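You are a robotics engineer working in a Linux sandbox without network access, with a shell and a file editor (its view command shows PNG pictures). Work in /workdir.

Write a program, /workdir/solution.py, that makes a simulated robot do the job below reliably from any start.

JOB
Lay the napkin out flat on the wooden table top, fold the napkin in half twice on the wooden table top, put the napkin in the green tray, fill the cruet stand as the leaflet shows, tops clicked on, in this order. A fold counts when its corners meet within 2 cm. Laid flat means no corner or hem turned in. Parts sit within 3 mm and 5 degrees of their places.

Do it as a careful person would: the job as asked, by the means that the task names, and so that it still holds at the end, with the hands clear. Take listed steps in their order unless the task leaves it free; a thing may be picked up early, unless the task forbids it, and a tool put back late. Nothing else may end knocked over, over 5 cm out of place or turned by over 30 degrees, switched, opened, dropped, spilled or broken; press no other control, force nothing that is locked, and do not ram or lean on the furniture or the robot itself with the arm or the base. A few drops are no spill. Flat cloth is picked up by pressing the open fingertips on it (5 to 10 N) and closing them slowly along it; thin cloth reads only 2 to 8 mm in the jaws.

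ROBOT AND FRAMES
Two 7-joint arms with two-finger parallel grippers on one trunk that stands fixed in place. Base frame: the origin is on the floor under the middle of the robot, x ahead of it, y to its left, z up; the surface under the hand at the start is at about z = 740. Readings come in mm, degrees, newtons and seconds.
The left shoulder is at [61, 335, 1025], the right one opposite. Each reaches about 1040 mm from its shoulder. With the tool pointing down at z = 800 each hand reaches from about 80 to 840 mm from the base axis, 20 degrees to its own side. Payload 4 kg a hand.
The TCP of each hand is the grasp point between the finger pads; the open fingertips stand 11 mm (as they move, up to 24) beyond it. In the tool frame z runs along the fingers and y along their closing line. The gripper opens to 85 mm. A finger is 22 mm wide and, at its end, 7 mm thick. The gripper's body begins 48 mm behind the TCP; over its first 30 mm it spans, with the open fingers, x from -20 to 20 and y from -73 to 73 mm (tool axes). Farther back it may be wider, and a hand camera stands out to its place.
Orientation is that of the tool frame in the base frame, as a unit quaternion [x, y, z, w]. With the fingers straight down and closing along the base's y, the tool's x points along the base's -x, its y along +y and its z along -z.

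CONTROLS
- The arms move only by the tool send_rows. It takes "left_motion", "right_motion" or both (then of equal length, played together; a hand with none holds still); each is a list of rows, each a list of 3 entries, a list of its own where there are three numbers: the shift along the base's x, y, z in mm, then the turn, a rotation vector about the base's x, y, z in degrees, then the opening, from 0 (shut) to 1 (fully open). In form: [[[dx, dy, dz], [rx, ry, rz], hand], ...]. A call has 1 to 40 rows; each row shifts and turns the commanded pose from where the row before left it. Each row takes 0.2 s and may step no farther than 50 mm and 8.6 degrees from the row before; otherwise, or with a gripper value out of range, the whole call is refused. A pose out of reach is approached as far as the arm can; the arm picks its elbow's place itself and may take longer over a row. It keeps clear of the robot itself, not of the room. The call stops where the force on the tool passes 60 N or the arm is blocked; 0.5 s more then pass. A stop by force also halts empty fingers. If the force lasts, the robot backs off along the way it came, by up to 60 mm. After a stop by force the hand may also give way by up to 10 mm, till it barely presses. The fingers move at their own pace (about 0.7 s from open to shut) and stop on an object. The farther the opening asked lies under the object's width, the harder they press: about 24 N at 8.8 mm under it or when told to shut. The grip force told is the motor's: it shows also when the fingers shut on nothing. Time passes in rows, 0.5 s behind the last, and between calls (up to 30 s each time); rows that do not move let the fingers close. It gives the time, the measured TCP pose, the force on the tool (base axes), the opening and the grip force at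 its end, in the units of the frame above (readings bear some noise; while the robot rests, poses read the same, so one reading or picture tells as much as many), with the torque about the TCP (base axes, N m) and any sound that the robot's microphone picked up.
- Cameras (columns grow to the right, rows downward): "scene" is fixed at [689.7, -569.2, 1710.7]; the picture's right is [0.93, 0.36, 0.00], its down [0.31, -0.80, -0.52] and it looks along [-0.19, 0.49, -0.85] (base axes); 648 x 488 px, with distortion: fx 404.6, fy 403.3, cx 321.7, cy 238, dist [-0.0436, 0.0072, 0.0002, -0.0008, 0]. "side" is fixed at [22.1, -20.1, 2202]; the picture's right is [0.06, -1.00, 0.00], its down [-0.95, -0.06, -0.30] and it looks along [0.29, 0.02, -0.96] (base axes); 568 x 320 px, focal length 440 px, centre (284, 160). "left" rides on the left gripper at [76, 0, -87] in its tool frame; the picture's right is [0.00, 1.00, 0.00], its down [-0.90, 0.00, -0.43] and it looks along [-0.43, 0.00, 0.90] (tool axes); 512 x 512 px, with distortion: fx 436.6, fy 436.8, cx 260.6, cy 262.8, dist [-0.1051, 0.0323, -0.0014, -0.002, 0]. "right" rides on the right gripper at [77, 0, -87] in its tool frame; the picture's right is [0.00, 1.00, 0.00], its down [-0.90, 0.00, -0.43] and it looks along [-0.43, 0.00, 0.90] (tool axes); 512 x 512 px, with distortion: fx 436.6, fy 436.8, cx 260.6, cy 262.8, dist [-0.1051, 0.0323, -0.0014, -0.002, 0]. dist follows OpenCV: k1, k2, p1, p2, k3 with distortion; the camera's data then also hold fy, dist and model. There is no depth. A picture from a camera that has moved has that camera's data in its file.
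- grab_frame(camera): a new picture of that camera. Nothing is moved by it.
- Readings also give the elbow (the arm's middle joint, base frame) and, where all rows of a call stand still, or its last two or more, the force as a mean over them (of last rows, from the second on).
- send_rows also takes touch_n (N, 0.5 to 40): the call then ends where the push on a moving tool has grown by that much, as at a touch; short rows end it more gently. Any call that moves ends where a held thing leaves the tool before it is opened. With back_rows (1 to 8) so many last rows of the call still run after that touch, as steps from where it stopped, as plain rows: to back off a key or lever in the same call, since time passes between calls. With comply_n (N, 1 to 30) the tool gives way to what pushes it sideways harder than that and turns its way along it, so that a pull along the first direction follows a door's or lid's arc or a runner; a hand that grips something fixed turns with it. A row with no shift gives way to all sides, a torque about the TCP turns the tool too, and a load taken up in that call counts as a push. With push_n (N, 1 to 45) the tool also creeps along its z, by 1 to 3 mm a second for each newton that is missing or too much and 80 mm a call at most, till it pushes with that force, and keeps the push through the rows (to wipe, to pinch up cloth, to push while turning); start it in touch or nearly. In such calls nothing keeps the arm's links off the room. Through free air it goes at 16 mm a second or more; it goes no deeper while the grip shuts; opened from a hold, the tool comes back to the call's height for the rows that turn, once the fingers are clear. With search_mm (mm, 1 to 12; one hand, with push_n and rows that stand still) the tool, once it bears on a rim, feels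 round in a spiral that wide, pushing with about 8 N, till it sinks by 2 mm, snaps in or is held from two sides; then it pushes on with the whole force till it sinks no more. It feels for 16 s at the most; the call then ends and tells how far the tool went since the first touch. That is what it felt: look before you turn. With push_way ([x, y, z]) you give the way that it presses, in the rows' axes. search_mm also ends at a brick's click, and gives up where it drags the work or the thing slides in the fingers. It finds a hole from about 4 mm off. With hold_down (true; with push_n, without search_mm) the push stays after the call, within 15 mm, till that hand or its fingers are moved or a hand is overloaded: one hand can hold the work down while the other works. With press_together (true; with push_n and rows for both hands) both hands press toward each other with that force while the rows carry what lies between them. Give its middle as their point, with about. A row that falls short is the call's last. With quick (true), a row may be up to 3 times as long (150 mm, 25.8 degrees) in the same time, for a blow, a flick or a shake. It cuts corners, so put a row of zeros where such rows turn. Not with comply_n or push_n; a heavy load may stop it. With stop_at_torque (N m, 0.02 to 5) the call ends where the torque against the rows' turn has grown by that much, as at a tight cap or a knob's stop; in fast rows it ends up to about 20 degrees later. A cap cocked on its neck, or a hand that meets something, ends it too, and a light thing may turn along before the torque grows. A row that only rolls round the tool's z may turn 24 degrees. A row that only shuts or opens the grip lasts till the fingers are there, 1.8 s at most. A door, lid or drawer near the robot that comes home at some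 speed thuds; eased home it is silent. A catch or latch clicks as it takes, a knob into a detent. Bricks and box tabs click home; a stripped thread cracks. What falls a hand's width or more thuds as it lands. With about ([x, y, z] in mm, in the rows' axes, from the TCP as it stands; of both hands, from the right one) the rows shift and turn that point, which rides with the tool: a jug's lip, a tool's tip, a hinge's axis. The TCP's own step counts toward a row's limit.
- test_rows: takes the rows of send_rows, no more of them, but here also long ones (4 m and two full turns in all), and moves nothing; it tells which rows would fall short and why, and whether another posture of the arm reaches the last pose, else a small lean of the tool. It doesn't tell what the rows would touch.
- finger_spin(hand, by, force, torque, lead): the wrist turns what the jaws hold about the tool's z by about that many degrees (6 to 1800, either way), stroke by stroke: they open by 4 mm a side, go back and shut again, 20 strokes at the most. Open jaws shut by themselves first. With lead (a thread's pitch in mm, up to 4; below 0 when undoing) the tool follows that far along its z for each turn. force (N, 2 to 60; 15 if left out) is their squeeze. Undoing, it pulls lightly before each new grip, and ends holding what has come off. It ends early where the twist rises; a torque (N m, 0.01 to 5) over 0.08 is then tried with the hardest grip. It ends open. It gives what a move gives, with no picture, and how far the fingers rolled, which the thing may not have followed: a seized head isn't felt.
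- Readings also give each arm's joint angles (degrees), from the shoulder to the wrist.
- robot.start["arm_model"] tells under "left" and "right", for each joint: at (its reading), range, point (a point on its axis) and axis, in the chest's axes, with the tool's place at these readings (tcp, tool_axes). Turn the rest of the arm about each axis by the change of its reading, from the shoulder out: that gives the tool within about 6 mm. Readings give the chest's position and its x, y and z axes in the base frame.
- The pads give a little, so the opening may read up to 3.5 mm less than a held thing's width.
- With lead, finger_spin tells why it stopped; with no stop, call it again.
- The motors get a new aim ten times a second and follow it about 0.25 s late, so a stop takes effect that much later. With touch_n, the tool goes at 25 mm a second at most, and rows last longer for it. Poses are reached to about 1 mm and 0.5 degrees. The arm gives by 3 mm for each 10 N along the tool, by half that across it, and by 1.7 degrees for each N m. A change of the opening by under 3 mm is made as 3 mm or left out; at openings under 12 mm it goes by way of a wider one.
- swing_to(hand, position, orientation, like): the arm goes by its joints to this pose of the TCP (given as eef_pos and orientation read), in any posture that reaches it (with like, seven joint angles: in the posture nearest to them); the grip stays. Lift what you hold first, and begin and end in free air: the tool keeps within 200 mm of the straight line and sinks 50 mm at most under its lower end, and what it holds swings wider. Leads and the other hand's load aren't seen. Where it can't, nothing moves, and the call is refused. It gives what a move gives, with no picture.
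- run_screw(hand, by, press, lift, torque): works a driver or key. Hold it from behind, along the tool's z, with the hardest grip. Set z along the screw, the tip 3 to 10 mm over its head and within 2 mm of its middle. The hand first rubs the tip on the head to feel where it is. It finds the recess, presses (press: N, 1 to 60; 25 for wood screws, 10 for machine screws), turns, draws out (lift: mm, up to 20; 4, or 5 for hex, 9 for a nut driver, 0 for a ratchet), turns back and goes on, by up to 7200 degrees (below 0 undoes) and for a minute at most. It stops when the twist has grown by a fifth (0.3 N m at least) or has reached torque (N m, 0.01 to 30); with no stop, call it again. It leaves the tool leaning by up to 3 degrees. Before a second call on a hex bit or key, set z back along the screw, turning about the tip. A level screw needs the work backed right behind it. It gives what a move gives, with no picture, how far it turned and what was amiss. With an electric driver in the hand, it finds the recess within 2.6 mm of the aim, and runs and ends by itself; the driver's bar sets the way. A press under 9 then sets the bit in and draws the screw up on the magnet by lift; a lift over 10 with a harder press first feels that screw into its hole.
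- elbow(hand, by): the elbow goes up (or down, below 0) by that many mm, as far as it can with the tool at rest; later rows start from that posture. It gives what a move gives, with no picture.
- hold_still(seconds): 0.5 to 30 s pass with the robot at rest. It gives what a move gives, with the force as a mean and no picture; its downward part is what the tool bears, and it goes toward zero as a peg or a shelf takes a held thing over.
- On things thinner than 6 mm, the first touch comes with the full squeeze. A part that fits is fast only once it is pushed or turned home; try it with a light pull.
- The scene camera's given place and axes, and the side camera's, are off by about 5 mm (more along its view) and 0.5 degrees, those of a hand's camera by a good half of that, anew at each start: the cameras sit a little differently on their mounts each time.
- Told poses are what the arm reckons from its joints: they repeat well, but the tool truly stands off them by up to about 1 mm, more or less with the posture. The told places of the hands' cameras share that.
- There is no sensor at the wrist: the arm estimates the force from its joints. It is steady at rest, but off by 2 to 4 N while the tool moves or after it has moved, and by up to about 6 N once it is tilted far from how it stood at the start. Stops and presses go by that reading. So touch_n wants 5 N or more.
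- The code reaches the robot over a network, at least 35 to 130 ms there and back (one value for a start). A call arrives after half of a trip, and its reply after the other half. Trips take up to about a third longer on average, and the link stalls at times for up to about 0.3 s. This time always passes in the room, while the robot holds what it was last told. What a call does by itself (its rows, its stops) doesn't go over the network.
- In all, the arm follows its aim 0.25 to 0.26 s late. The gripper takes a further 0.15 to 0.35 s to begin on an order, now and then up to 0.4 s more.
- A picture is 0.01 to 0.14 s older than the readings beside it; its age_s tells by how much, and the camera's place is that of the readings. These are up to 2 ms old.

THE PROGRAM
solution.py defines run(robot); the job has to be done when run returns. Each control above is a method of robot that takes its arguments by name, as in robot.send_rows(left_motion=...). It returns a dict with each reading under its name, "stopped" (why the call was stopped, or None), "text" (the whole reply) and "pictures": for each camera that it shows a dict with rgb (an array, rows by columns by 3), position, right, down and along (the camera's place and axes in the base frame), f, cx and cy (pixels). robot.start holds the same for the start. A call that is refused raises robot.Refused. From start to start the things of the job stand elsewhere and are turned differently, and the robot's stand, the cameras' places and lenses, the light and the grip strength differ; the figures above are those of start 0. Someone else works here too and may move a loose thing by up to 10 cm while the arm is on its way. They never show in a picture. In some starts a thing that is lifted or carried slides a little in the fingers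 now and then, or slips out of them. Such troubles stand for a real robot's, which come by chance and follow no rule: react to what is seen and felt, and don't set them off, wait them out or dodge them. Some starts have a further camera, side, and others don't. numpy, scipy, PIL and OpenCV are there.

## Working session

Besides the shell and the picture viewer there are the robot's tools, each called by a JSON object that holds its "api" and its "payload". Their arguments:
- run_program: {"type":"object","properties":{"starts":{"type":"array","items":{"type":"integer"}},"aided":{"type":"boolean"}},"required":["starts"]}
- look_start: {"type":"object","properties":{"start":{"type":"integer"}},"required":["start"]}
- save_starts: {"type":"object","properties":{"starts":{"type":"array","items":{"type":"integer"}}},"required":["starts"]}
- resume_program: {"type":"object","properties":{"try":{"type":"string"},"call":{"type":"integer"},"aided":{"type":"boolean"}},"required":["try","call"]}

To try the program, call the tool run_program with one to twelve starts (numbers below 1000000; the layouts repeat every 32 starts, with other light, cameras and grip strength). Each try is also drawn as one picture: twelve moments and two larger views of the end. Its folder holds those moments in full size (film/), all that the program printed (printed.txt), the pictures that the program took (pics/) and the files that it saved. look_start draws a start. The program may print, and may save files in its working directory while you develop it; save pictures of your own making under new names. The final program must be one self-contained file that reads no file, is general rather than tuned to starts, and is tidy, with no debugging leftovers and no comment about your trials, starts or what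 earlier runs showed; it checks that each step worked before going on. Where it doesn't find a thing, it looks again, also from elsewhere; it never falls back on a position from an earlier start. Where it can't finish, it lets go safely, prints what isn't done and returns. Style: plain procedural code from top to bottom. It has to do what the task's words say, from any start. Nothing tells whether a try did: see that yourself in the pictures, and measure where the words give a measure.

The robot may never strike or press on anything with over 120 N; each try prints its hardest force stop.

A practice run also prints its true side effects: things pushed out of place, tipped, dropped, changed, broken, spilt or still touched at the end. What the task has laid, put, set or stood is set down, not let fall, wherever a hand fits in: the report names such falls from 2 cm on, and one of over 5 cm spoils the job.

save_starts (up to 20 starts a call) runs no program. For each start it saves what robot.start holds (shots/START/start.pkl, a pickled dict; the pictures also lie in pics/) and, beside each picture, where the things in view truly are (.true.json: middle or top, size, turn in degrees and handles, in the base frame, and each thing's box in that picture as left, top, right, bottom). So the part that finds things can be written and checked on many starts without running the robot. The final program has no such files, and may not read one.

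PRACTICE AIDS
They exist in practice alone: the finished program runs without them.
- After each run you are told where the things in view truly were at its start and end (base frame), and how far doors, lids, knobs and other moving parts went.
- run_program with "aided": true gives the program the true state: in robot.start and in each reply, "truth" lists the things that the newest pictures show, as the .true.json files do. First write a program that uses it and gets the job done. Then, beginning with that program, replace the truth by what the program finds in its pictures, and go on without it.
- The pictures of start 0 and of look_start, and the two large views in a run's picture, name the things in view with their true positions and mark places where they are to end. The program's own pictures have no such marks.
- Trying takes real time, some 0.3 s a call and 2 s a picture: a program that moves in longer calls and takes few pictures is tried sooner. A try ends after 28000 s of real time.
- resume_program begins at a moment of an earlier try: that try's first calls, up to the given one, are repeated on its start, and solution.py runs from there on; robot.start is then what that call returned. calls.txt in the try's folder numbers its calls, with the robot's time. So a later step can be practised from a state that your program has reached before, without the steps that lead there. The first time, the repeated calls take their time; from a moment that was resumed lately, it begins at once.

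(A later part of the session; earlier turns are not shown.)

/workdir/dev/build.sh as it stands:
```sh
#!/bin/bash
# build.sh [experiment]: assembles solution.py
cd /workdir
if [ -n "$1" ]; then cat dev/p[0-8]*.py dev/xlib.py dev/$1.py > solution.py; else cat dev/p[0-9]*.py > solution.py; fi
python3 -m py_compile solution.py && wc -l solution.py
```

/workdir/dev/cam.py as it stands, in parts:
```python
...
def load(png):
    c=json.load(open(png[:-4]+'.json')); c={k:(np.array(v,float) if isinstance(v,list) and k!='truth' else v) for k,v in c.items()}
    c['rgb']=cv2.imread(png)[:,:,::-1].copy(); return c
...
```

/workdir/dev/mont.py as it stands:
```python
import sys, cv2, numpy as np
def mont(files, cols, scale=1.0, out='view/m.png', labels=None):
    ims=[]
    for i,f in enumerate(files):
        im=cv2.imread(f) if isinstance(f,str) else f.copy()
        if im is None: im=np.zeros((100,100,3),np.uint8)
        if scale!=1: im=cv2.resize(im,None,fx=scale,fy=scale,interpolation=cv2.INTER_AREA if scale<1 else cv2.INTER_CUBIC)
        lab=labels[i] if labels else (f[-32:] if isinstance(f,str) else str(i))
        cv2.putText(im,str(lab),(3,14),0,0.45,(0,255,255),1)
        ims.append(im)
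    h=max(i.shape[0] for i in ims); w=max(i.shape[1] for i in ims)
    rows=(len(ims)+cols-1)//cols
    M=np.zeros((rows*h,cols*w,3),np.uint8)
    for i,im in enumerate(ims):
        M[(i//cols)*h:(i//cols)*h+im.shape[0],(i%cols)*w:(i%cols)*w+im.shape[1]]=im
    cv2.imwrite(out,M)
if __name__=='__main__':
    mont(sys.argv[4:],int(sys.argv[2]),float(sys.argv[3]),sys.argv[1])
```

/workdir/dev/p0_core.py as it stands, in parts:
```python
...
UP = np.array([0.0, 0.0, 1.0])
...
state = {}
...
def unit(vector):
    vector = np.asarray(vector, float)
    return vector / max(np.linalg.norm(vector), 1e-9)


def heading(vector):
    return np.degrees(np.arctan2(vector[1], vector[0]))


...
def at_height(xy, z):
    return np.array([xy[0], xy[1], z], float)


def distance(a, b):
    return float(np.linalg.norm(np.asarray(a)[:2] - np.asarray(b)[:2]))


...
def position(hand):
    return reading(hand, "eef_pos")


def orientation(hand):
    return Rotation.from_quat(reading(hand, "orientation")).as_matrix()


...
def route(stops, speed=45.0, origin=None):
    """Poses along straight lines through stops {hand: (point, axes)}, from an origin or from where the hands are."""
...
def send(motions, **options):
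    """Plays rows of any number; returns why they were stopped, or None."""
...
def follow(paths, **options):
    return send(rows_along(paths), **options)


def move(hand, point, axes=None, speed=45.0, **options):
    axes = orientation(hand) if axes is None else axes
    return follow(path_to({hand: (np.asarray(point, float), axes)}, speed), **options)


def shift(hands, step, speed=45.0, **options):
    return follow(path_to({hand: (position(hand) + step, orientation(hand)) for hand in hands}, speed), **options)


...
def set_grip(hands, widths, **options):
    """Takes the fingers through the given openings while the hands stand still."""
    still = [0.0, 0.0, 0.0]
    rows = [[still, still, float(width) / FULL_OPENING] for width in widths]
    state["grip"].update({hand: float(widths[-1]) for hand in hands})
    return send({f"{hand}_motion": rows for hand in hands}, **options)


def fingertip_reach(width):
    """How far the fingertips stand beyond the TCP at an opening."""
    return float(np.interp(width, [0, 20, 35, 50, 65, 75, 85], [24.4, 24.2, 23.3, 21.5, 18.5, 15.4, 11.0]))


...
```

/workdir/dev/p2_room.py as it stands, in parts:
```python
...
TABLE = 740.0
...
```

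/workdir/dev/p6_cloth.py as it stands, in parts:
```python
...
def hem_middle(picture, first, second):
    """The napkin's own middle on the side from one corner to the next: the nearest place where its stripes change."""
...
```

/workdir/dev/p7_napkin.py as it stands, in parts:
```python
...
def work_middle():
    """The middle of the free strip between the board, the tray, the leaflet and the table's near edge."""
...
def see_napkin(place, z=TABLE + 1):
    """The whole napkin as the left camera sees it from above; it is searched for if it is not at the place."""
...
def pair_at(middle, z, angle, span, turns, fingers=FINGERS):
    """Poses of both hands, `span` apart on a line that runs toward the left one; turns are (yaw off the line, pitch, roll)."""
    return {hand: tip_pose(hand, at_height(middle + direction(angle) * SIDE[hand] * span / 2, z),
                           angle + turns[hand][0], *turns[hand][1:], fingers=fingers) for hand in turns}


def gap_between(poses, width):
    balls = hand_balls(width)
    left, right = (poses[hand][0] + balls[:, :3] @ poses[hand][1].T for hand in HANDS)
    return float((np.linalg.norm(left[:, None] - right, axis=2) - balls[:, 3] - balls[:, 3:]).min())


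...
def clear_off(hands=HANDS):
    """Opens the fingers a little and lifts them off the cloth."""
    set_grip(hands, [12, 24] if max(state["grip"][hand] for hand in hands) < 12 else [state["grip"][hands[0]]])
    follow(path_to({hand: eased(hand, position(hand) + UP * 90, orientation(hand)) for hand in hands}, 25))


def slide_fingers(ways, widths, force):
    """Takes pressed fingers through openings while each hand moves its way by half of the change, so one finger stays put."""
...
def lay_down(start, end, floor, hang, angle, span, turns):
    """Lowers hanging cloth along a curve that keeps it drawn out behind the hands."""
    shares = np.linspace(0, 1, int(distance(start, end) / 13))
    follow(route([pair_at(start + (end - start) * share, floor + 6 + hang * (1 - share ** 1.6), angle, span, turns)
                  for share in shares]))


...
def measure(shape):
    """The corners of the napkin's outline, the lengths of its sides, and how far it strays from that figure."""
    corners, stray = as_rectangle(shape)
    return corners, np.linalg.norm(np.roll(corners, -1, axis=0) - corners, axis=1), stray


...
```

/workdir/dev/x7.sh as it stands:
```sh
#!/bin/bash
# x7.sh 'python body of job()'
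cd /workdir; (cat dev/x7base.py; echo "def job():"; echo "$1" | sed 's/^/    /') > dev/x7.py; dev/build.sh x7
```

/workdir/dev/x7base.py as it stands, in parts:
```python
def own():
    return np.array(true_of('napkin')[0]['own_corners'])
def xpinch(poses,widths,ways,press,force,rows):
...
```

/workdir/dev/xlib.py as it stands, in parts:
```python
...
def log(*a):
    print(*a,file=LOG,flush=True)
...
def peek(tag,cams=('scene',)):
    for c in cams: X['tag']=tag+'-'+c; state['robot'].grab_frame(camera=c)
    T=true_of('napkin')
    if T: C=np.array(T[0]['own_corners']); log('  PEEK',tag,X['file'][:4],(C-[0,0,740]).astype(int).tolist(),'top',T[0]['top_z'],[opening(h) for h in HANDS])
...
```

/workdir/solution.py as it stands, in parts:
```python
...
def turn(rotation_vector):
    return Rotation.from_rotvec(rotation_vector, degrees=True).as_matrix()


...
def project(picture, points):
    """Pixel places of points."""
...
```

View /workdir/view/a.png

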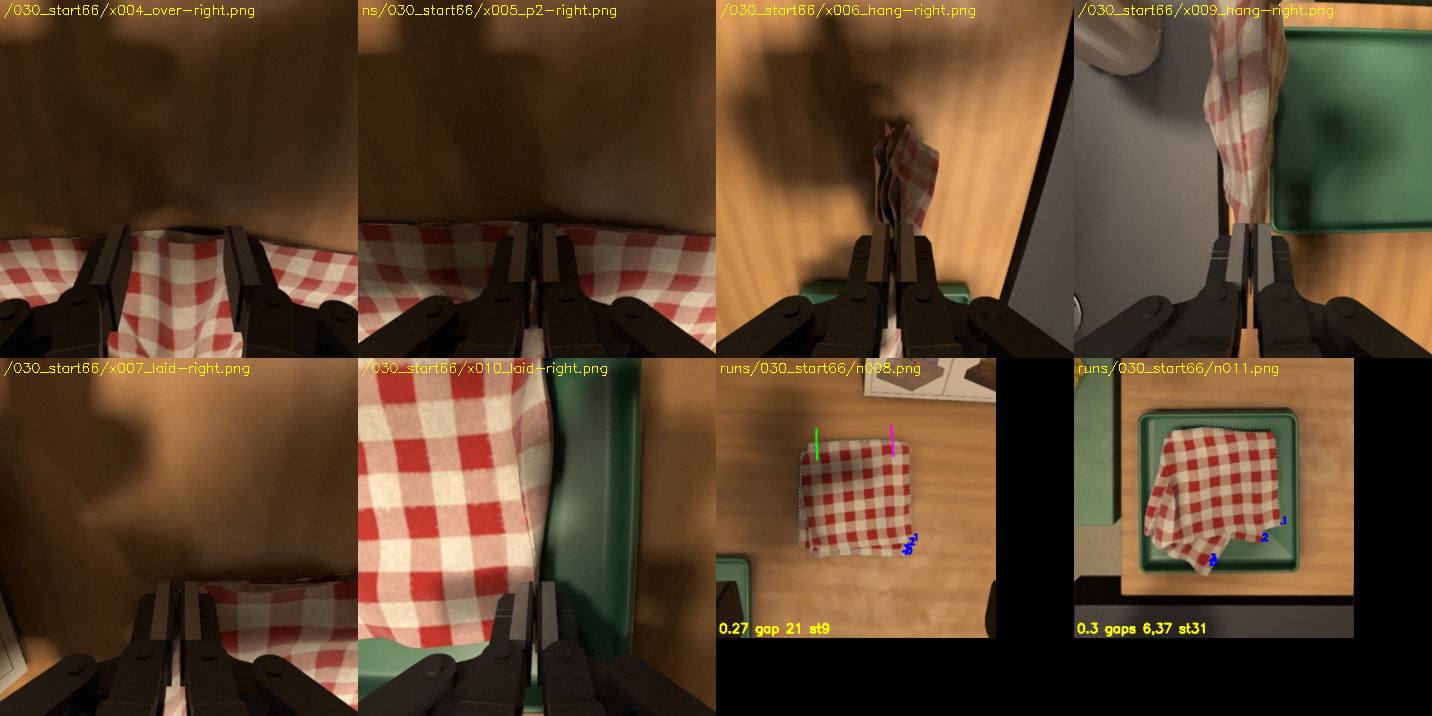

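```bash
cd /workdir && dev/x7.sh 'after("lay_down",lambda:peek("laid",("right",))); before("lay_down",lambda:peek("hang",("right",))); after("pinch",lambda:peek("pinch",("right",)))
s=xtent(see_napkin(work_middle()+[0,60]),pitch=(6,6),insets=(13,11),widths=(60,40),lift=80)
V.update(inner=44,width=58)
log("tray",put_in_tray(measure(s)[0])[0]); log("  own",(own()-[0,0,740]).astype(int).tolist())'
```

```text
1944 solution.py
```

{"api": "resume_program", "payload": {"try": "025_start66", "call": 197, "aided": true}}

```text
start 66: the program ran to its end; ended at 398 s after 51 calls; force stops 0; side effects: none; picture: runs/031_start66/film.png
truly, at the start (base frame, mm): napkin middle [413.0, -123.0, 754.0], its own corners [[389.0, -79.0, 741.0], [451.0, -65.0, 788.0], [554.0, -161.0, 741.0], [339.0, -196.0, 741.0]], 35% lying open; wooden table top top [585.0, -285.0, 740.0], turned -90.0 degrees; napkin tray top [331.0, 219.0, 745.0], turned -90.0 degrees; cruet stand middle [308.0, -381.0, 761.0], turned 28.0 degrees; oil cruet middle [475.0, -260.0, 794.0], turned 125.0 degrees; vinegar cruet middle [566.0, -471.0, 802.0], turned -141.0 degrees; cheese shaker middle [482.0, -365.0, 784.0], turned 81.0 degrees; chili shaker middle [475.0, -497.0, 784.0], turned 147.0 degrees; pourer middle [262.0, -571.0, 753.0], turned -100.0 degrees; pourer middle [379.0, -608.0, 753.0], turned 142.0 degrees; shaker top middle [454.0, -619.0, 748.0], turned 133.0 degrees; shaker top middle [585.0, -613.0, 748.0], turned -24.0 degrees; white serving board middle [425.0, -425.0, 744.0], turned -90.0 degrees; green tray middle [331.0, 219.0, 751.0], turned -90.0 degrees; cruet leaflet middle [756.0, -263.0, 873.0], turned -93.0 degrees
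truly, at the end (base frame, mm): napkin middle [357.0, 224.0, 749.0], its own corners [[254.0, 183.0, 746.0], [279.0, 164.0, 749.0], [289.0, 150.0, 746.0], [287.0, 153.0, 757.0]], 27% lying open; wooden table top top [585.0, -285.0, 740.0], turned -90.0 degrees; napkin tray top [331.0, 219.0, 745.0], turned -90.0 degrees; cruet stand middle [306.0, -715.0, 753.0], turned 27.0 degrees; oil cruet middle [562.0, -389.0, 802.0], turned 125.0 degrees; vinegar cruet middle [566.0, -471.0, 802.0], turned -141.0 degrees; cheese shaker middle [475.0, -388.0, 784.0], turned 81.0 degrees; chili shaker middle [475.0, -497.0, 784.0], turned 147.0 degrees; pourer middle [262.0, -571.0, 753.0], turned -100.0 degrees; pourer middle [379.0, -608.0, 753.0], turned 142.0 degrees; shaker top middle [454.0, -619.0, 748.0], turned 133.0 degrees; shaker top middle [585.0, -613.0, 748.0], turned -24.0 degrees; white serving board middle [425.0, -425.0, 744.0], turned -90.0 degrees; green tray middle [331.0, 219.0, 751.0], turned -90.0 degrees; cruet leaflet middle [756.0, -263.0, 873.0], turned -93.0 degrees
  SEE n001.png 0.5 gaps 6,8 st7 sides [316. 156. 317. 155.] z [1. 1. 6. 1.] top 755.0 mid [462. -41.]
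  xpinch l yaw 90 lean 6 o3.1
  PEEK p1 x002 [[304, -83, 1], [309, -87, 2], [618, -90, 5], [613, -92, 1]] top 769.0 [3.1, 84.8]
  PEEK tent x003 [[316, -72, 1], [320, -77, 2], [609, -81, 4], [604, -84, 1]] top 840.0 [3.1, 84.8]
  gap 46.76325679014829 42.351886427861245
  PEEK over x004 [[316, -72, 1], [320, -77, 2], [609, -81, 4], [604, -84, 1]] top 838.0 [3.1, 39.5]
  PEEK p2 x005 [[325, -82, 1], [337, -91, 2], [588, -91, 4], [587, -88, 1]] top 836.0 [3.1, 2.8]
  PEEK hang x006 [[294, -110, 21], [277, -121, 61], [330, -131, 48], [313, -109, 46]] top 928.0 [3.1, 2.8]
  laid [317. -41.] [587. -41.] span 134 l o3.6 err 3 r o2.8 err 2
  PEEK laid x007 [[447, -124, 1], [473, -130, 2], [491, -139, 1], [492, -133, 7]] top 771.0 [3.6, 2.8]
  SEE n008.png 0.26 gap 48 st12 sides [177. 156. 153. 160.] z [1. 2. 1. 7.] top 769.0 mid [525. -50.]
  own [[445, -123, 1], [470, -129, 2], [490, -139, 1], [490, -134, 7]]
put_in_tray  c32 t360
  pinch True 58 l yaw 99 lean 25 o3.6 r yaw 99 lean 20 o2.8
  PEEK pinch x009 [[423, -106, 1], [449, -119, 4], [463, -132, 1], [463, -125, 10]] top 779.0 [3.6, 2.8]
  PEEK hang x010 [[201, 193, 69], [196, 175, 95], [223, 152, 89], [208, 158, 91]] top 984.0 [3.6, 2.8]
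  laid [206. 219.] [401. 219.] span 112 l o3.6 err 1 r o2.8 err 2
  PEEK laid x011 [[256, 183, 6], [280, 164, 9], [291, 150, 6], [289, 154, 17]] top 785.0 [3.6, 2.8]
  SEE n012.png 0.27 gap 48 st25 sides [181. 167. 138. 176.] z [ 6.  9.  6. 17.] top 769.0 mid [349. 228.]
tray True
  own [[254, 183, 6], [279, 164, 9], [289, 150, 6], [287, 153, 17]]
DONE job t398 real 425
```

```bash
cd /workdir && R=$(ls -d runs/* | tail -1); python3 dev/mont.py view/a.png 5 0.7 $R/x*over*.png $R/x*p2*.png $R/x*hang*.png $R/x*pinch*.png $R/x*laid*.png $(ls $R/n*.png | tail -2)
```

```text
(no output)
```

View /workdir/view/a.png

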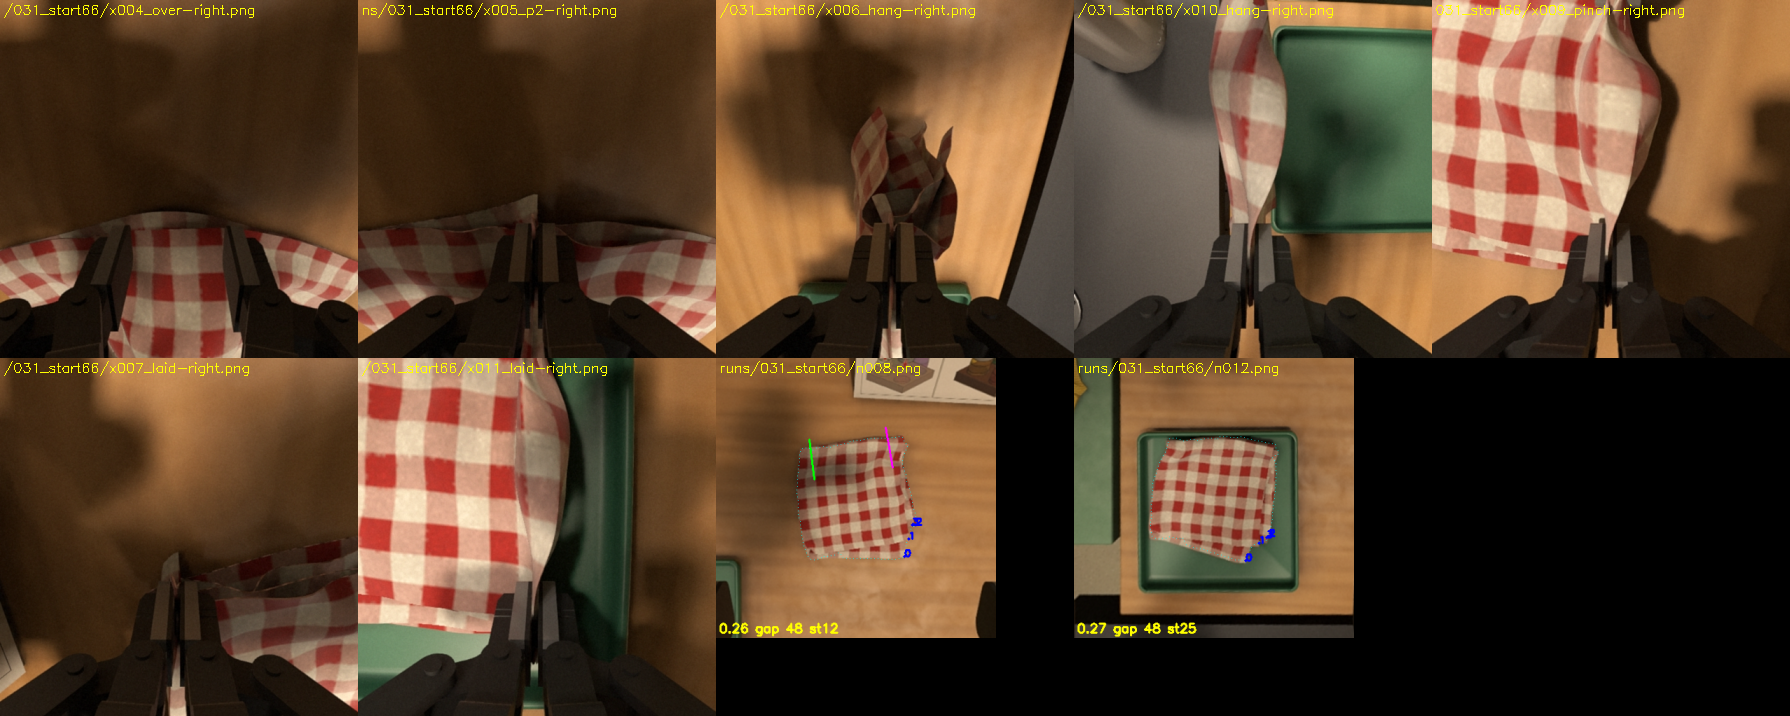

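```bash
cd /workdir; cat >> dev/x7base.py <<'E'
def xhover(shape,insets=(13,14),widths=(38,54),lift=85,hover=4,end=125,pitch=(8,22,8),deeper=8,rows=6):
    c=measure(shape)[0]; middle=np.array([work_middle()[0],c.mean(0)[1]])
    L,R=hem_middle(shape['picture'],c[2],c[3]),hem_middle(shape['picture'],c[0],c[1]); u=unit(L-R); whole=distance(L,R)-insets[0]
    L,R0,R=L-u*insets[0],R,R+u*insets[1]; span,angle=distance(L,R),heading(u)
    turns={'left':(0,-pitch[0],0),'right':(180,-pitch[1],0)}
    pose=lambda h,p,z,w=0:pair_at(p,z,angle,0,turns,fingertip_reach(w))[h]
    xpinch({'left':pose('left',L,TABLE)},{'left':widths[0]},{'left':np.zeros(2)},8,7,5)
    L2=R0+u*np.sqrt(whole**2-(lift+10)**2)
    follow(route([{'left':pose('left',L2,TABLE+lift)}],15)); peek('tent',('left',))
    P=pose('right',R,TABLE+hover,widths[1]); log('  gap',gap_between({'left':(position('left'),orientation('left')),'right':P},40))
    state['grip']['right']=widths[1]; O=(P[0]+UP*50-at_height(u,0)*40,P[1])
    follow(route([{'right':(O[0]+UP*60,O[1])},{'right':O}],42))
    follow(route([{'right':(P[0]+UP*25,P[1])},{'right':P}],12)); peek('over',('right',))
    W=np.linspace(widths[1],0,rows+1); state['grip']['right']=0.
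    send({'right_motion':[[(P[1][:,2]*(fingertip_reach(a)-fingertip_reach(b))).tolist(),[0.,0.,0.],float(b)/85] for a,b in zip(W,W[1:])]+[[[0.,0.,0.],[0.,0.,0.],0.]]*3}); peek('p2',('right',))
    turns['right']=(180,-pitch[2],0)
    old=globals()['pair_at']
    def tilted(middle,z,*a,**k):
        P=old(middle,z,*a,**k)
        d=min(deeper,max(z-TABLE-6,0)); P['right']=(P['right'][0]-[deeper-d,0,d],P['right'][1]); return P
    globals()['pair_at']=tilted
    start,end=middle-[145,0],middle+[end,0]; mid=(L+R)/2
    follow(route([pair_at(mid-u*10,TABLE+lift+10,angle,span-3,turns),pair_at(mid+unit(start-end)*30,TABLE+170,angle,span,turns)],20))
    span*=1.02
    follow(route([pair_at(start,TABLE+165,90,span,turns)],25)); peek('hang',('right',))
    lay_down(start,end,TABLE,135,90,span,turns); globals()['pair_at']=old; peek('laid',('right',))
    clear_off()
    s=see_napkin(middle+[45,0]); log('  own',(own()-[0,0,740]).astype(int).tolist()); return s
E
cat > dev/show.sh <<'E'
#!/bin/bash
cd /workdir; R=$(ls -d runs/* | tail -1); python3 dev/mont.py view/a.png 5 0.7 $R/x*over*.png $R/x*p2*.png $R/x*hang*.png $R/x*laid*.png $(ls $R/n*.png | tail -1)
E
chmod +x dev/show.sh; dev/x7.sh 's=xhover(see_napkin(work_middle()+[0,60]))'
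```

```text
1969 solution.py
```

{"api": "resume_program", "payload": {"try": "025_start66", "call": 197, "aided": true}}

```text
start 66: the program ran to its end; ended at 367 s after 29 calls; force stops 0; side effects: none; picture: runs/032_start66/film.png
truly, at the start (base frame, mm): napkin middle [413.0, -123.0, 754.0], its own corners [[389.0, -79.0, 741.0], [451.0, -65.0, 788.0], [554.0, -161.0, 741.0], [339.0, -196.0, 741.0]], 35% lying open; wooden table top top [585.0, -285.0, 740.0], turned -90.0 degrees; napkin tray top [331.0, 219.0, 745.0], turned -90.0 degrees; cruet stand middle [308.0, -381.0, 761.0], turned 28.0 degrees; oil cruet middle [475.0, -260.0, 794.0], turned 125.0 degrees; vinegar cruet middle [566.0, -471.0, 802.0], turned -141.0 degrees; cheese shaker middle [482.0, -365.0, 784.0], turned 81.0 degrees; chili shaker middle [475.0, -497.0, 784.0], turned 147.0 degrees; pourer middle [262.0, -571.0, 753.0], turned -100.0 degrees; pourer middle [379.0, -608.0, 753.0], turned 142.0 degrees; shaker top middle [454.0, -619.0, 748.0], turned 133.0 degrees; shaker top middle [585.0, -613.0, 748.0], turned -24.0 degrees; white serving board middle [425.0, -425.0, 744.0], turned -90.0 degrees; green tray middle [331.0, 219.0, 751.0], turned -90.0 degrees; cruet leaflet middle [756.0, -263.0, 873.0], turned -93.0 degrees
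truly, at the end (base frame, mm): napkin middle [538.0, -51.0, 743.0], its own corners [[471.0, -134.0, 745.0], [488.0, -135.0, 743.0], [479.0, -135.0, 741.0], [470.0, -131.0, 745.0]], 26% lying open; wooden table top top [585.0, -285.0, 740.0], turned -90.0 degrees; napkin tray top [331.0, 219.0, 745.0], turned -90.0 degrees; cruet stand middle [306.0, -715.0, 753.0], turned 27.0 degrees; oil cruet middle [562.0, -389.0, 802.0], turned 125.0 degrees; vinegar cruet middle [566.0, -471.0, 802.0], turned -141.0 degrees; cheese shaker middle [475.0, -388.0, 784.0], turned 81.0 degrees; chili shaker middle [475.0, -497.0, 784.0], turned 147.0 degrees; pourer middle [262.0, -571.0, 753.0], turned -100.0 degrees; pourer middle [379.0, -608.0, 753.0], turned 142.0 degrees; shaker top middle [454.0, -619.0, 748.0], turned 133.0 degrees; shaker top middle [585.0, -613.0, 748.0], turned -24.0 degrees; white serving board middle [425.0, -425.0, 744.0], turned -90.0 degrees; cruet leaflet middle [756.0, -263.0, 873.0], turned -93.0 degrees
  SEE n001.png 0.5 gaps 6,8 st7 sides [316. 156. 317. 155.] z [1. 1. 6. 1.] top 755.0 mid [462. -41.]
  xpinch l yaw 90 lean 8 o2.5
  PEEK tent x002 [[328, -77, 1], [332, -82, 1], [599, -90, 4], [592, -92, 1]] top 842.0 [2.5, 84.8]
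  gap 89.39293251602328
  PEEK over x003 [[331, -78, 1], [336, -84, 1], [596, -91, 4], [590, -92, 1]] top 842.0 [2.5, 54.0]
  PEEK p2 x004 [[354, -92, 1], [365, -101, 1], [572, -104, 4], [571, -99, 1]] top 842.0 [2.5, 10.9]
  PEEK hang x005 [[299, -127, 49], [293, -118, 64], [329, -135, 58], [327, -127, 46]] top 938.0 [2.5, 8.7]
  laid [317. -41.] [587. -41.] span 131 l o2.5 err 5 r o3.1 err 3
  PEEK laid x006 [[471, -135, 6], [489, -136, 3], [479, -135, 1], [470, -132, 5]] top 788.0 [2.5, 3.1]
  SEE n007.png 0.26 gap 18 st7 sides [164. 150. 156. 162.] z [5. 3. 1. 5.] top 759.0 mid [540. -49.]
  own [[471, -134, 5], [488, -135, 3], [479, -135, 1], [470, -131, 5]]
DONE job t367 real 195
```

```bash
/workdir/dev/show.sh
```

```text
(no output)
```

View /workdir/view/a.png

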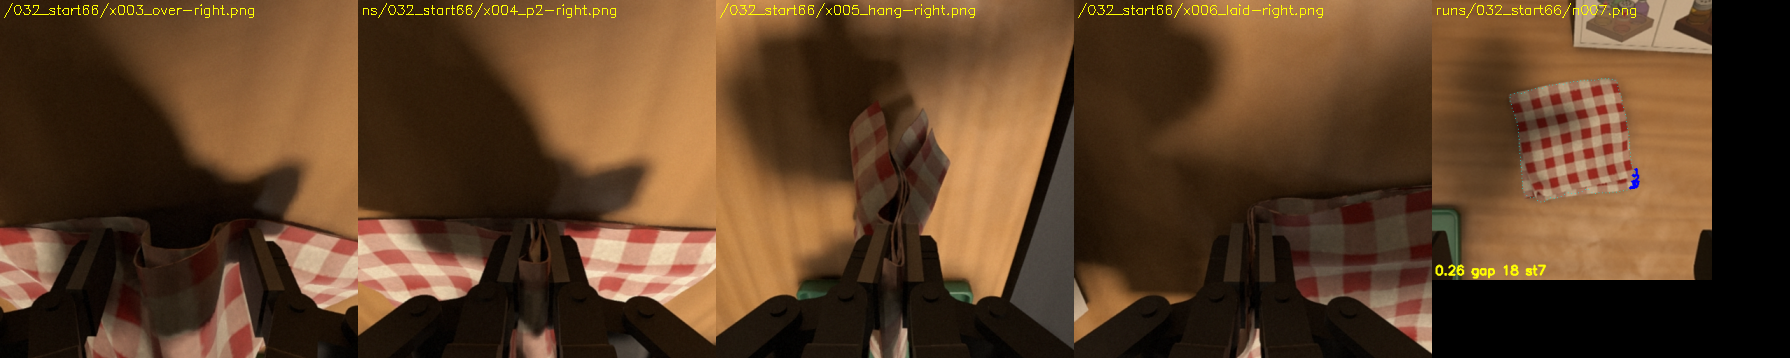

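```bash
cd /workdir && python3 - <<'E'
import cv2,numpy as np
ims=[]
for f in ('032_start66/x003_over-right','032_start66/x004_p2-right','032_start66/x005_hang-right','028_start66/x005_p2-right'):
    im=cv2.imread(f'runs/{f}.png')[250:470,156:366]; im=(255*(im/255.)**0.55).astype(np.uint8); ims.append(cv2.resize(im,None,fx=2.3,fy=2.3,interpolation=cv2.INTER_CUBIC))
cv2.imwrite('view/a.png',np.hstack(ims))
E
grep '^    c' runs/032_start66/log.txt | cut -c1-170
```

```text
    c6 t317 l[462.5  27.5 771.3] F[-2. -0.  1.] o38.1 {'touch_n': 12}   
    c7 t319 l[463.   25.9 765.1] F[-2.  2.  8.] o38.1 {'push_n': 8}   
    c8 t322 l[463.7  25.2 766.6] F[-1.  1.  6.] o2.5 {'push_n': 7}   
```

View /workdir/view/a.png

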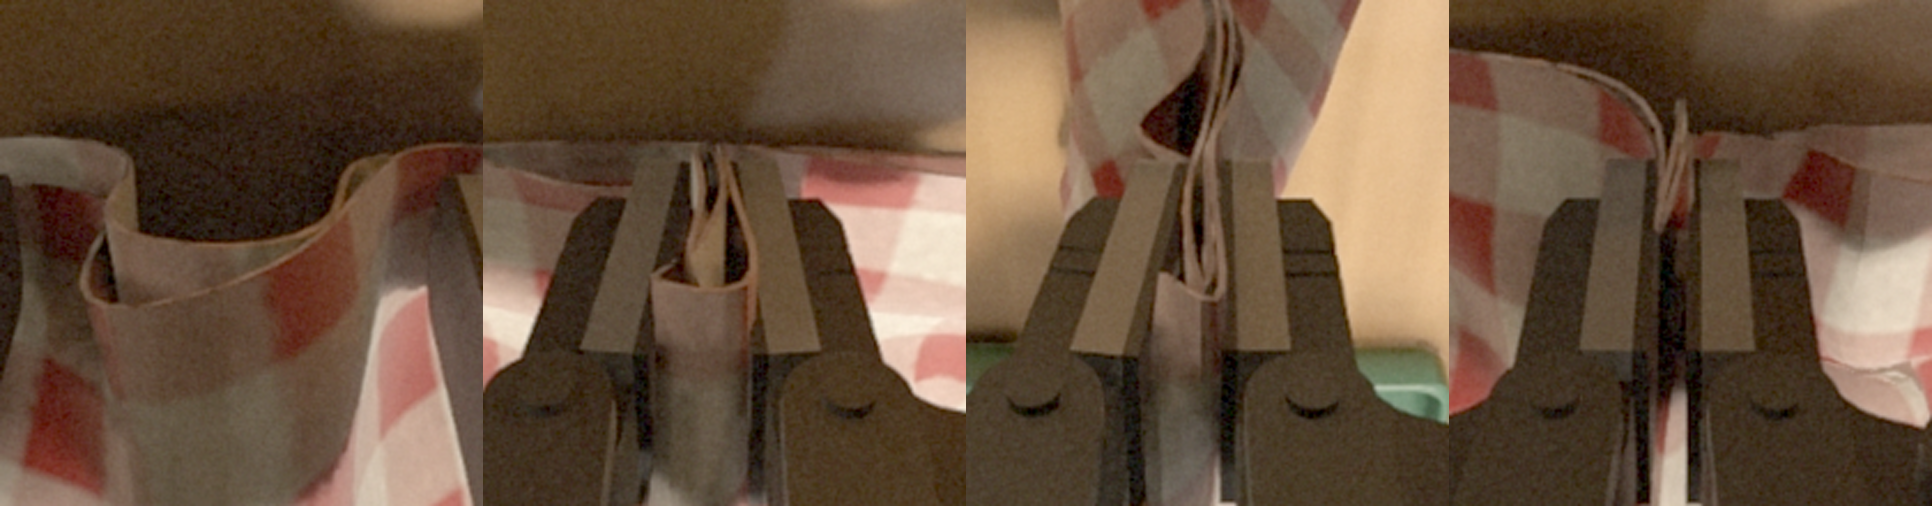

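```bash
cd /workdir && python3 - <<'E'
s=open('dev/x7base.py').read()
s=s.replace("deeper=8,rows=6):","deeper=8,rows=6,regrip=0):")
s=s.replace("    turns['right']=(180,-pitch[2],0)\n","""    if regrip:
        set_grip(['right'],[16]); move('right',position('right')-P[1][:,2]*regrip,speed=6); set_grip(['right'],[0]); peek('p2b',('right',))
    turns['right']=(180,-pitch[2],0)\n""")
open('dev/x7base.py','w').write(s)
E
dev/x7.sh 's=xhover(see_napkin(work_middle()+[0,60]),regrip=14,deeper=6)'
```

```text
1971 solution.py
```

{"api": "resume_program", "payload": {"try": "025_start66", "call": 197, "aided": true}}

```text
start 66: the program ran to its end; ended at 371 s after 33 calls; force stops 0; side effects: none; picture: runs/033_start66/film.png
truly, at the start (base frame, mm): napkin middle [413.0, -123.0, 754.0], its own corners [[389.0, -79.0, 741.0], [451.0, -65.0, 788.0], [554.0, -161.0, 741.0], [339.0, -196.0, 741.0]], 35% lying open; wooden table top top [585.0, -285.0, 740.0], turned -90.0 degrees; napkin tray top [331.0, 219.0, 745.0], turned -90.0 degrees; cruet stand middle [308.0, -381.0, 761.0], turned 28.0 degrees; oil cruet middle [475.0, -260.0, 794.0], turned 125.0 degrees; vinegar cruet middle [566.0, -471.0, 802.0], turned -141.0 degrees; cheese shaker middle [482.0, -365.0, 784.0], turned 81.0 degrees; chili shaker middle [475.0, -497.0, 784.0], turned 147.0 degrees; pourer middle [262.0, -571.0, 753.0], turned -100.0 degrees; pourer middle [379.0, -608.0, 753.0], turned 142.0 degrees; shaker top middle [454.0, -619.0, 748.0], turned 133.0 degrees; shaker top middle [585.0, -613.0, 748.0], turned -24.0 degrees; white serving board middle [425.0, -425.0, 744.0], turned -90.0 degrees; green tray middle [331.0, 219.0, 751.0], turned -90.0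 degrees; cruet leaflet middle [756.0, -263.0, 873.0], turned -93.0 degrees
truly, at the end (base frame, mm): napkin middle [533.0, -52.0, 744.0], its own corners [[454.0, -124.0, 742.0], [473.0, -133.0, 743.0], [482.0, -137.0, 741.0], [459.0, -125.0, 741.0]], 27% lying open; wooden table top top [585.0, -285.0, 740.0], turned -90.0 degrees; napkin tray top [331.0, 219.0, 745.0], turned -90.0 degrees; cruet stand middle [306.0, -715.0, 753.0], turned 27.0 degrees; oil cruet middle [562.0, -389.0, 802.0], turned 125.0 degrees; vinegar cruet middle [566.0, -471.0, 802.0], turned -141.0 degrees; cheese shaker middle [475.0, -388.0, 784.0], turned 81.0 degrees; chili shaker middle [475.0, -497.0, 784.0], turned 147.0 degrees; pourer middle [262.0, -571.0, 753.0], turned -100.0 degrees; pourer middle [379.0, -608.0, 753.0], turned 142.0 degrees; shaker top middle [454.0, -619.0, 748.0], turned 133.0 degrees; shaker top middle [585.0, -613.0, 748.0], turned -24.0 degrees; white serving board middle [425.0, -425.0, 744.0], turned -90.0 degrees; cruet leaflet middle [756.0, -263.0, 873.0], turned -93.0 degrees
  SEE n001.png 0.5 gaps 6,8 st7 sides [316. 156. 317. 155.] z [1. 1. 6. 1.] top 755.0 mid [462. -41.]
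  xpinch l yaw 90 lean 8 o2.5
  PEEK tent x002 [[328, -77, 1], [331, -81, 1], [600, -90, 5], [593, -91, 1]] top 841.0 [2.5, 84.8]
  gap 89.23349725192601
  PEEK over x003 [[329, -77, 1], [333, -83, 1], [599, -91, 4], [593, -91, 1]] top 841.0 [2.5, 54.0]
  PEEK p2 x004 [[349, -89, 1], [358, -97, 1], [568, -107, 4], [571, -101, 1]] top 841.0 [2.5, 3.1]
  PEEK p2b x005 [[347, -87, 1], [355, -96, 1], [570, -107, 5], [572, -100, 1]] top 841.0 [2.5, 2.8]
  PEEK hang x006 [[305, -122, 30], [299, -129, 50], [338, -132, 46], [327, -119, 28]] top 931.0 [2.5, 2.8]
  laid [317. -41.] [587. -41.] span 131 l o2.5 err 2 r o2.8 err 6
  PEEK laid x007 [[454, -124, 2], [473, -133, 3], [482, -137, 1], [459, -125, 2]] top 781.0 [2.5, 2.8]
  SEE n008.png 0.27 gap 31 st9 sides [177. 155. 154. 157.] z [2. 3. 1. 1.] top 766.0 mid [535. -52.]
  own [[454, -124, 2], [473, -133, 3], [482, -137, 1], [459, -125, 1]]
DONE job t371 real 284
```

```bash
cd /workdir && dev/x7.sh 's=xhover(see_napkin(work_middle()+[0,60]),widths=(38,66),lift=108,hover=14,deeper=8,pitch=(8,28,8))'
```

```text
1971 solution.py
```

{"api": "resume_program", "payload": {"try": "025_start66", "call": 197, "aided": true}}

```text
start 66: the program ran to its end; ended at 366 s after 29 calls; force stops 0; side effects: none; picture: runs/034_start66/film.png
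truly, at the start (base frame, mm): napkin middle [413.0, -123.0, 754.0], its own corners [[389.0, -79.0, 741.0], [451.0, -65.0, 788.0], [554.0, -161.0, 741.0], [339.0, -196.0, 741.0]], 35% lying open; wooden table top top [585.0, -285.0, 740.0], turned -90.0 degrees; napkin tray top [331.0, 219.0, 745.0], turned -90.0 degrees; cruet stand middle [308.0, -381.0, 761.0], turned 28.0 degrees; oil cruet middle [475.0, -260.0, 794.0], turned 125.0 degrees; vinegar cruet middle [566.0, -471.0, 802.0], turned -141.0 degrees; cheese shaker middle [482.0, -365.0, 784.0], turned 81.0 degrees; chili shaker middle [475.0, -497.0, 784.0], turned 147.0 degrees; pourer middle [262.0, -571.0, 753.0], turned -100.0 degrees; pourer middle [379.0, -608.0, 753.0], turned 142.0 degrees; shaker top middle [454.0, -619.0, 748.0], turned 133.0 degrees; shaker top middle [585.0, -613.0, 748.0], turned -24.0 degrees; white serving board middle [425.0, -425.0, 744.0], turned -90.0 degrees; green tray middle [331.0, 219.0, 751.0], turned -90.0 degrees; cruet leaflet middle [756.0, -263.0, 873.0], turned -93.0 degrees
truly, at the end (base frame, mm): napkin middle [553.0, -67.0, 743.0], its own corners [[496.0, -158.0, 743.0], [509.0, -156.0, 744.0], [515.0, -161.0, 741.0], [495.0, -153.0, 742.0]], 26% lying open; wooden table top top [585.0, -285.0, 740.0], turned -90.0 degrees; napkin tray top [331.0, 219.0, 745.0], turned -90.0 degrees; cruet stand middle [306.0, -715.0, 753.0], turned 27.0 degrees; oil cruet middle [562.0, -389.0, 802.0], turned 125.0 degrees; vinegar cruet middle [566.0, -471.0, 802.0], turned -141.0 degrees; cheese shaker middle [475.0, -388.0, 784.0], turned 81.0 degrees; chili shaker middle [475.0, -497.0, 784.0], turned 147.0 degrees; pourer middle [262.0, -571.0, 753.0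], turned -100.0 degrees; pourer middle [379.0, -608.0, 753.0], turned 142.0 degrees; shaker top middle [454.0, -619.0, 748.0], turned 133.0 degrees; shaker top middle [585.0, -613.0, 748.0], turned -24.0 degrees; white serving board middle [425.0, -425.0, 744.0], turned -90.0 degrees; cruet leaflet middle [756.0, -263.0, 873.0], turned -93.0 degrees
  SEE n001.png 0.5 gaps 6,8 st7 sides [316. 156. 317. 155.] z [1. 1. 6. 1.] top 755.0 mid [462. -41.]
  xpinch l yaw 90 lean 8 o2.5
  PEEK tent x002 [[348, -83, 1], [351, -89, 1], [574, -102, 3], [568, -103, 1]] top 865.0 [2.5, 84.8]
  gap 75.4745035693723
  PEEK over x003 [[353, -86, 1], [357, -92, 1], [570, -105, 3], [565, -104, 1]] top 865.0 [2.5, 66.1]
  PEEK p2 x004 [[381, -105, 1], [385, -112, 1], [538, -122, 7], [541, -114, 1]] top 864.0 [2.5, 2.8]
  PEEK hang x005 [[313, -153, 71], [300, -148, 86], [332, -159, 88], [323, -147, 71]] top 964.0 [2.5, 3.1]
  laid [317. -41.] [587. -41.] span 131 l o2.5 err 1 r o3.1 err 2
  PEEK laid x006 [[495, -154, 5], [506, -151, 7], [513, -159, 1], [495, -149, 5]] top 814.0 [2.5, 3.1]
  SEE n007.png 0.26 gap 22 st10 sides [171. 149. 154. 160.] z [3. 4. 1. 2.] top 765.0 mid [553. -65.]
  own [[496, -158, 3], [509, -156, 4], [515, -161, 1], [495, -153, 2]]
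DONE job t366 real 384
```

```bash
cd /workdir; python3 dev/mont.py view/a.png 5 0.7 runs/033*/x*p2b*.png runs/033*/x*over*.png runs/033*/x*hang*.png runs/033*/x*laid*.png $(ls runs/033*/n*.png | tail -1) runs/034*/x*over*.png runs/034*/x*p2*.png runs/034*/x*hang*.png runs/034*/x*laid*.png $(ls runs/034*/n*.png | tail -1)
```

```text
(no output)
```

View /workdir/view/a.png

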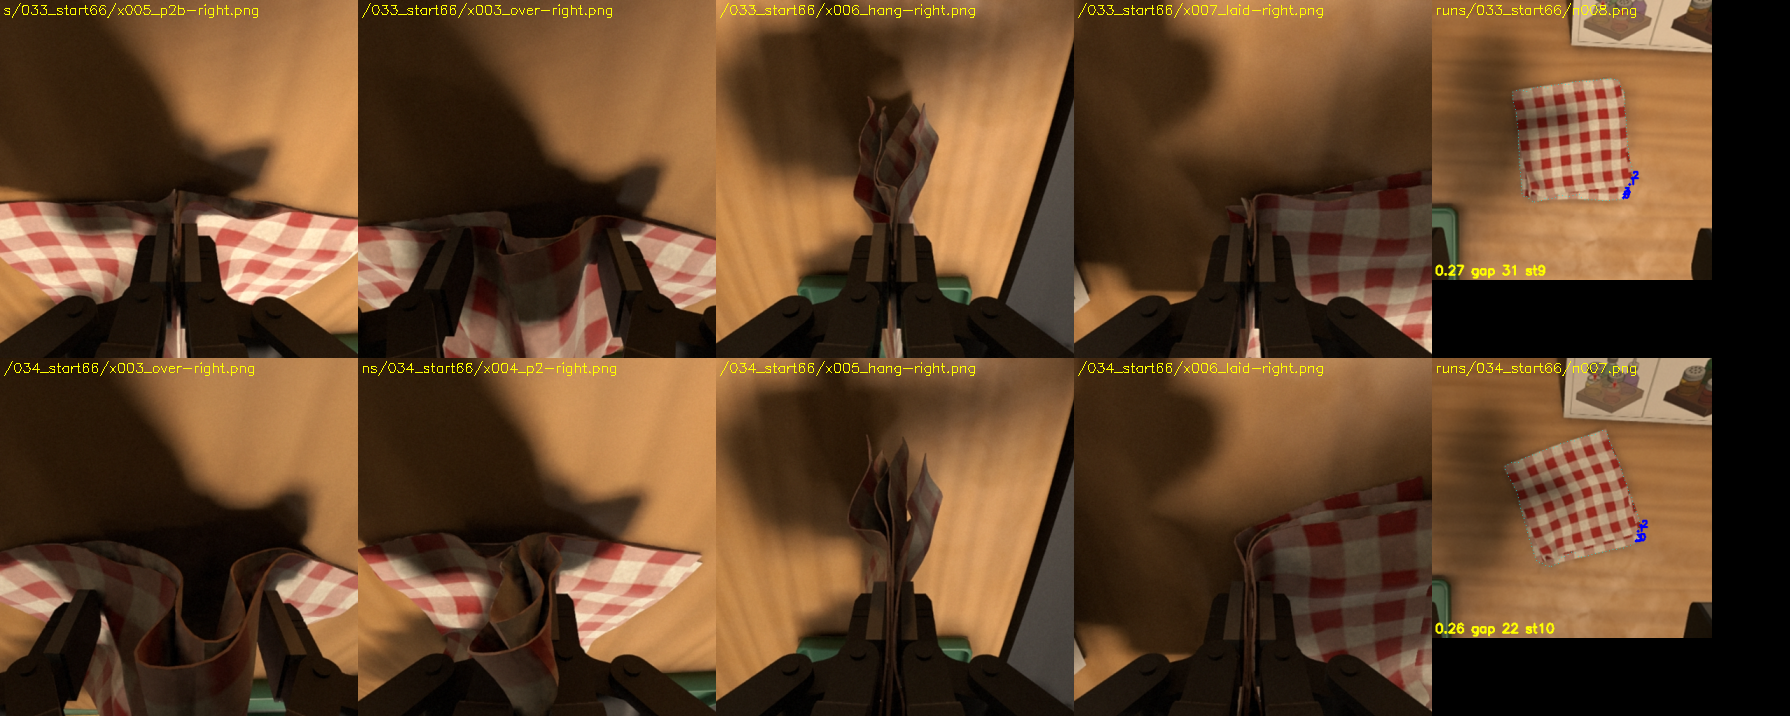

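```bash
cd /workdir && python3 - <<'E'
import sys,os,json,cv2,numpy as np
sys.path.insert(0,'/workdir'); os.chdir('/tmp')
import solution as S
def plan(f,c,h,w,yaw=0,s=3):
    p=json.load(open(f'/workdir/runs/{f}.json')); p={k:np.array(v) if isinstance(v,list) and k!='truth' else v for k,v in p.items()}
    im=cv2.imread(f'/workdir/runs/{f}.png'); a,b=np.meshgrid(np.arange(h,-h,-1/s),np.arange(w,-w,-1/s),indexing='ij')
    P=np.stack([a,b,0*a+743],-1)@S.turn([0,0,yaw]).T+[*c,0]
    return cv2.remap(im,S.project(p,P).astype(np.float32),None,cv2.INTER_CUBIC)
A=plan('034_start66/x001_see_napkin',(462,-41),100,175,-90); B=plan('034_start66/x007_see_napkin',(553,-65),100,100,20-90); 
cv2.imwrite('/workdir/view/a.png',np.hstack([A,B]))
E
```

```text
(no output)
```

View /workdir/view/a.png

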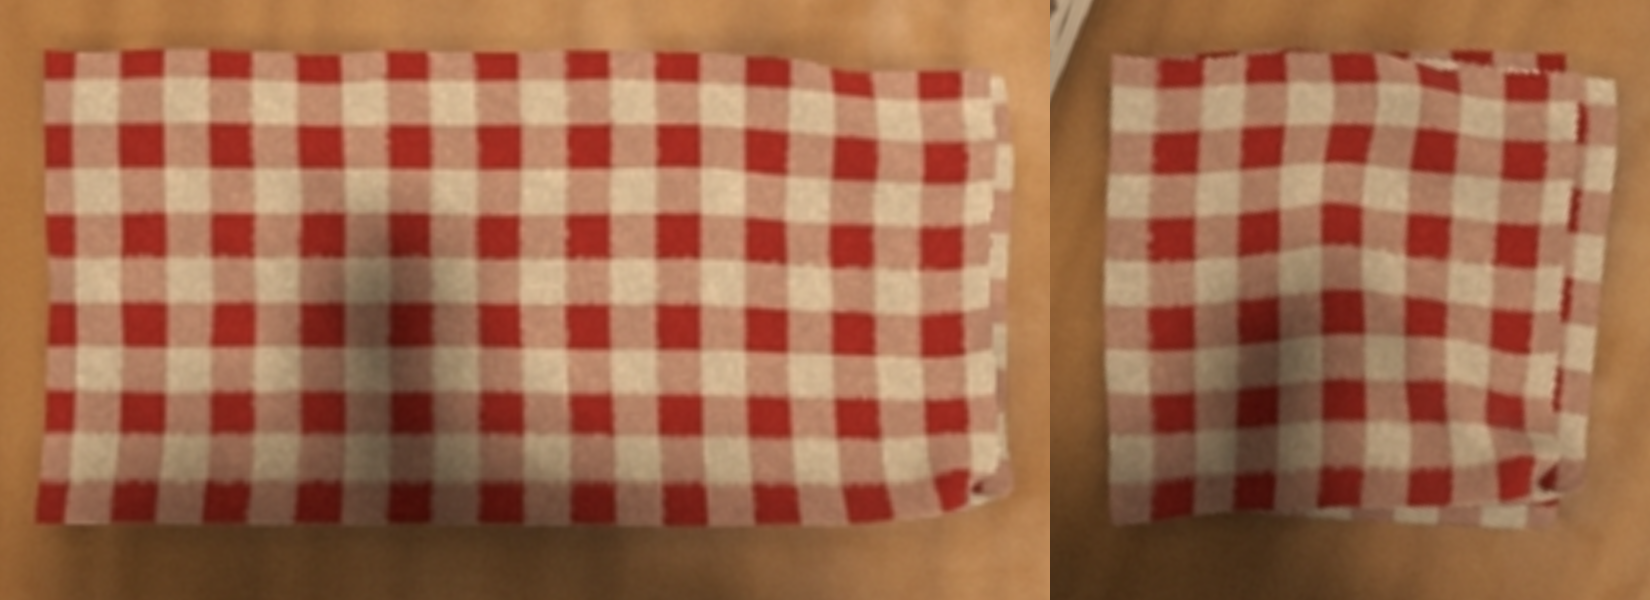

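```bash
cd /workdir; python3 - <<'E'
s=open('dev/x7base.py').read()
s=s.replace("regrip=0):","regrip=0,press=0,off=0):")
s=s.replace("    P=pose('right',R,TABLE+hover,widths[1]);","    R=R-[off,0]; P=pose('right',R,TABLE+hover,widths[1]);")
s=s.replace("    send({'right_motion':[[(P[1]","    if press: state['grip']['right']=widths[1]; set_grip(['right'],[widths[1]]*5,push_n=press); slide_fingers({'right':np.zeros(2)},W[1:],press-1); shift(['right'],UP*12,10); peek('p2',('right',))\n    else: send({'right_motion':[[(P[1]")
open('dev/x7base.py','w').write(s)
E
dev/x7.sh 's=xhover(see_napkin(work_middle()+[0,60]),widths=(38,36),insets=(13,18),lift=82,hover=5,press=6,off=3,deeper=18,pitch=(8,14,8),rows=5)'
```

```text
1972 solution.py
```

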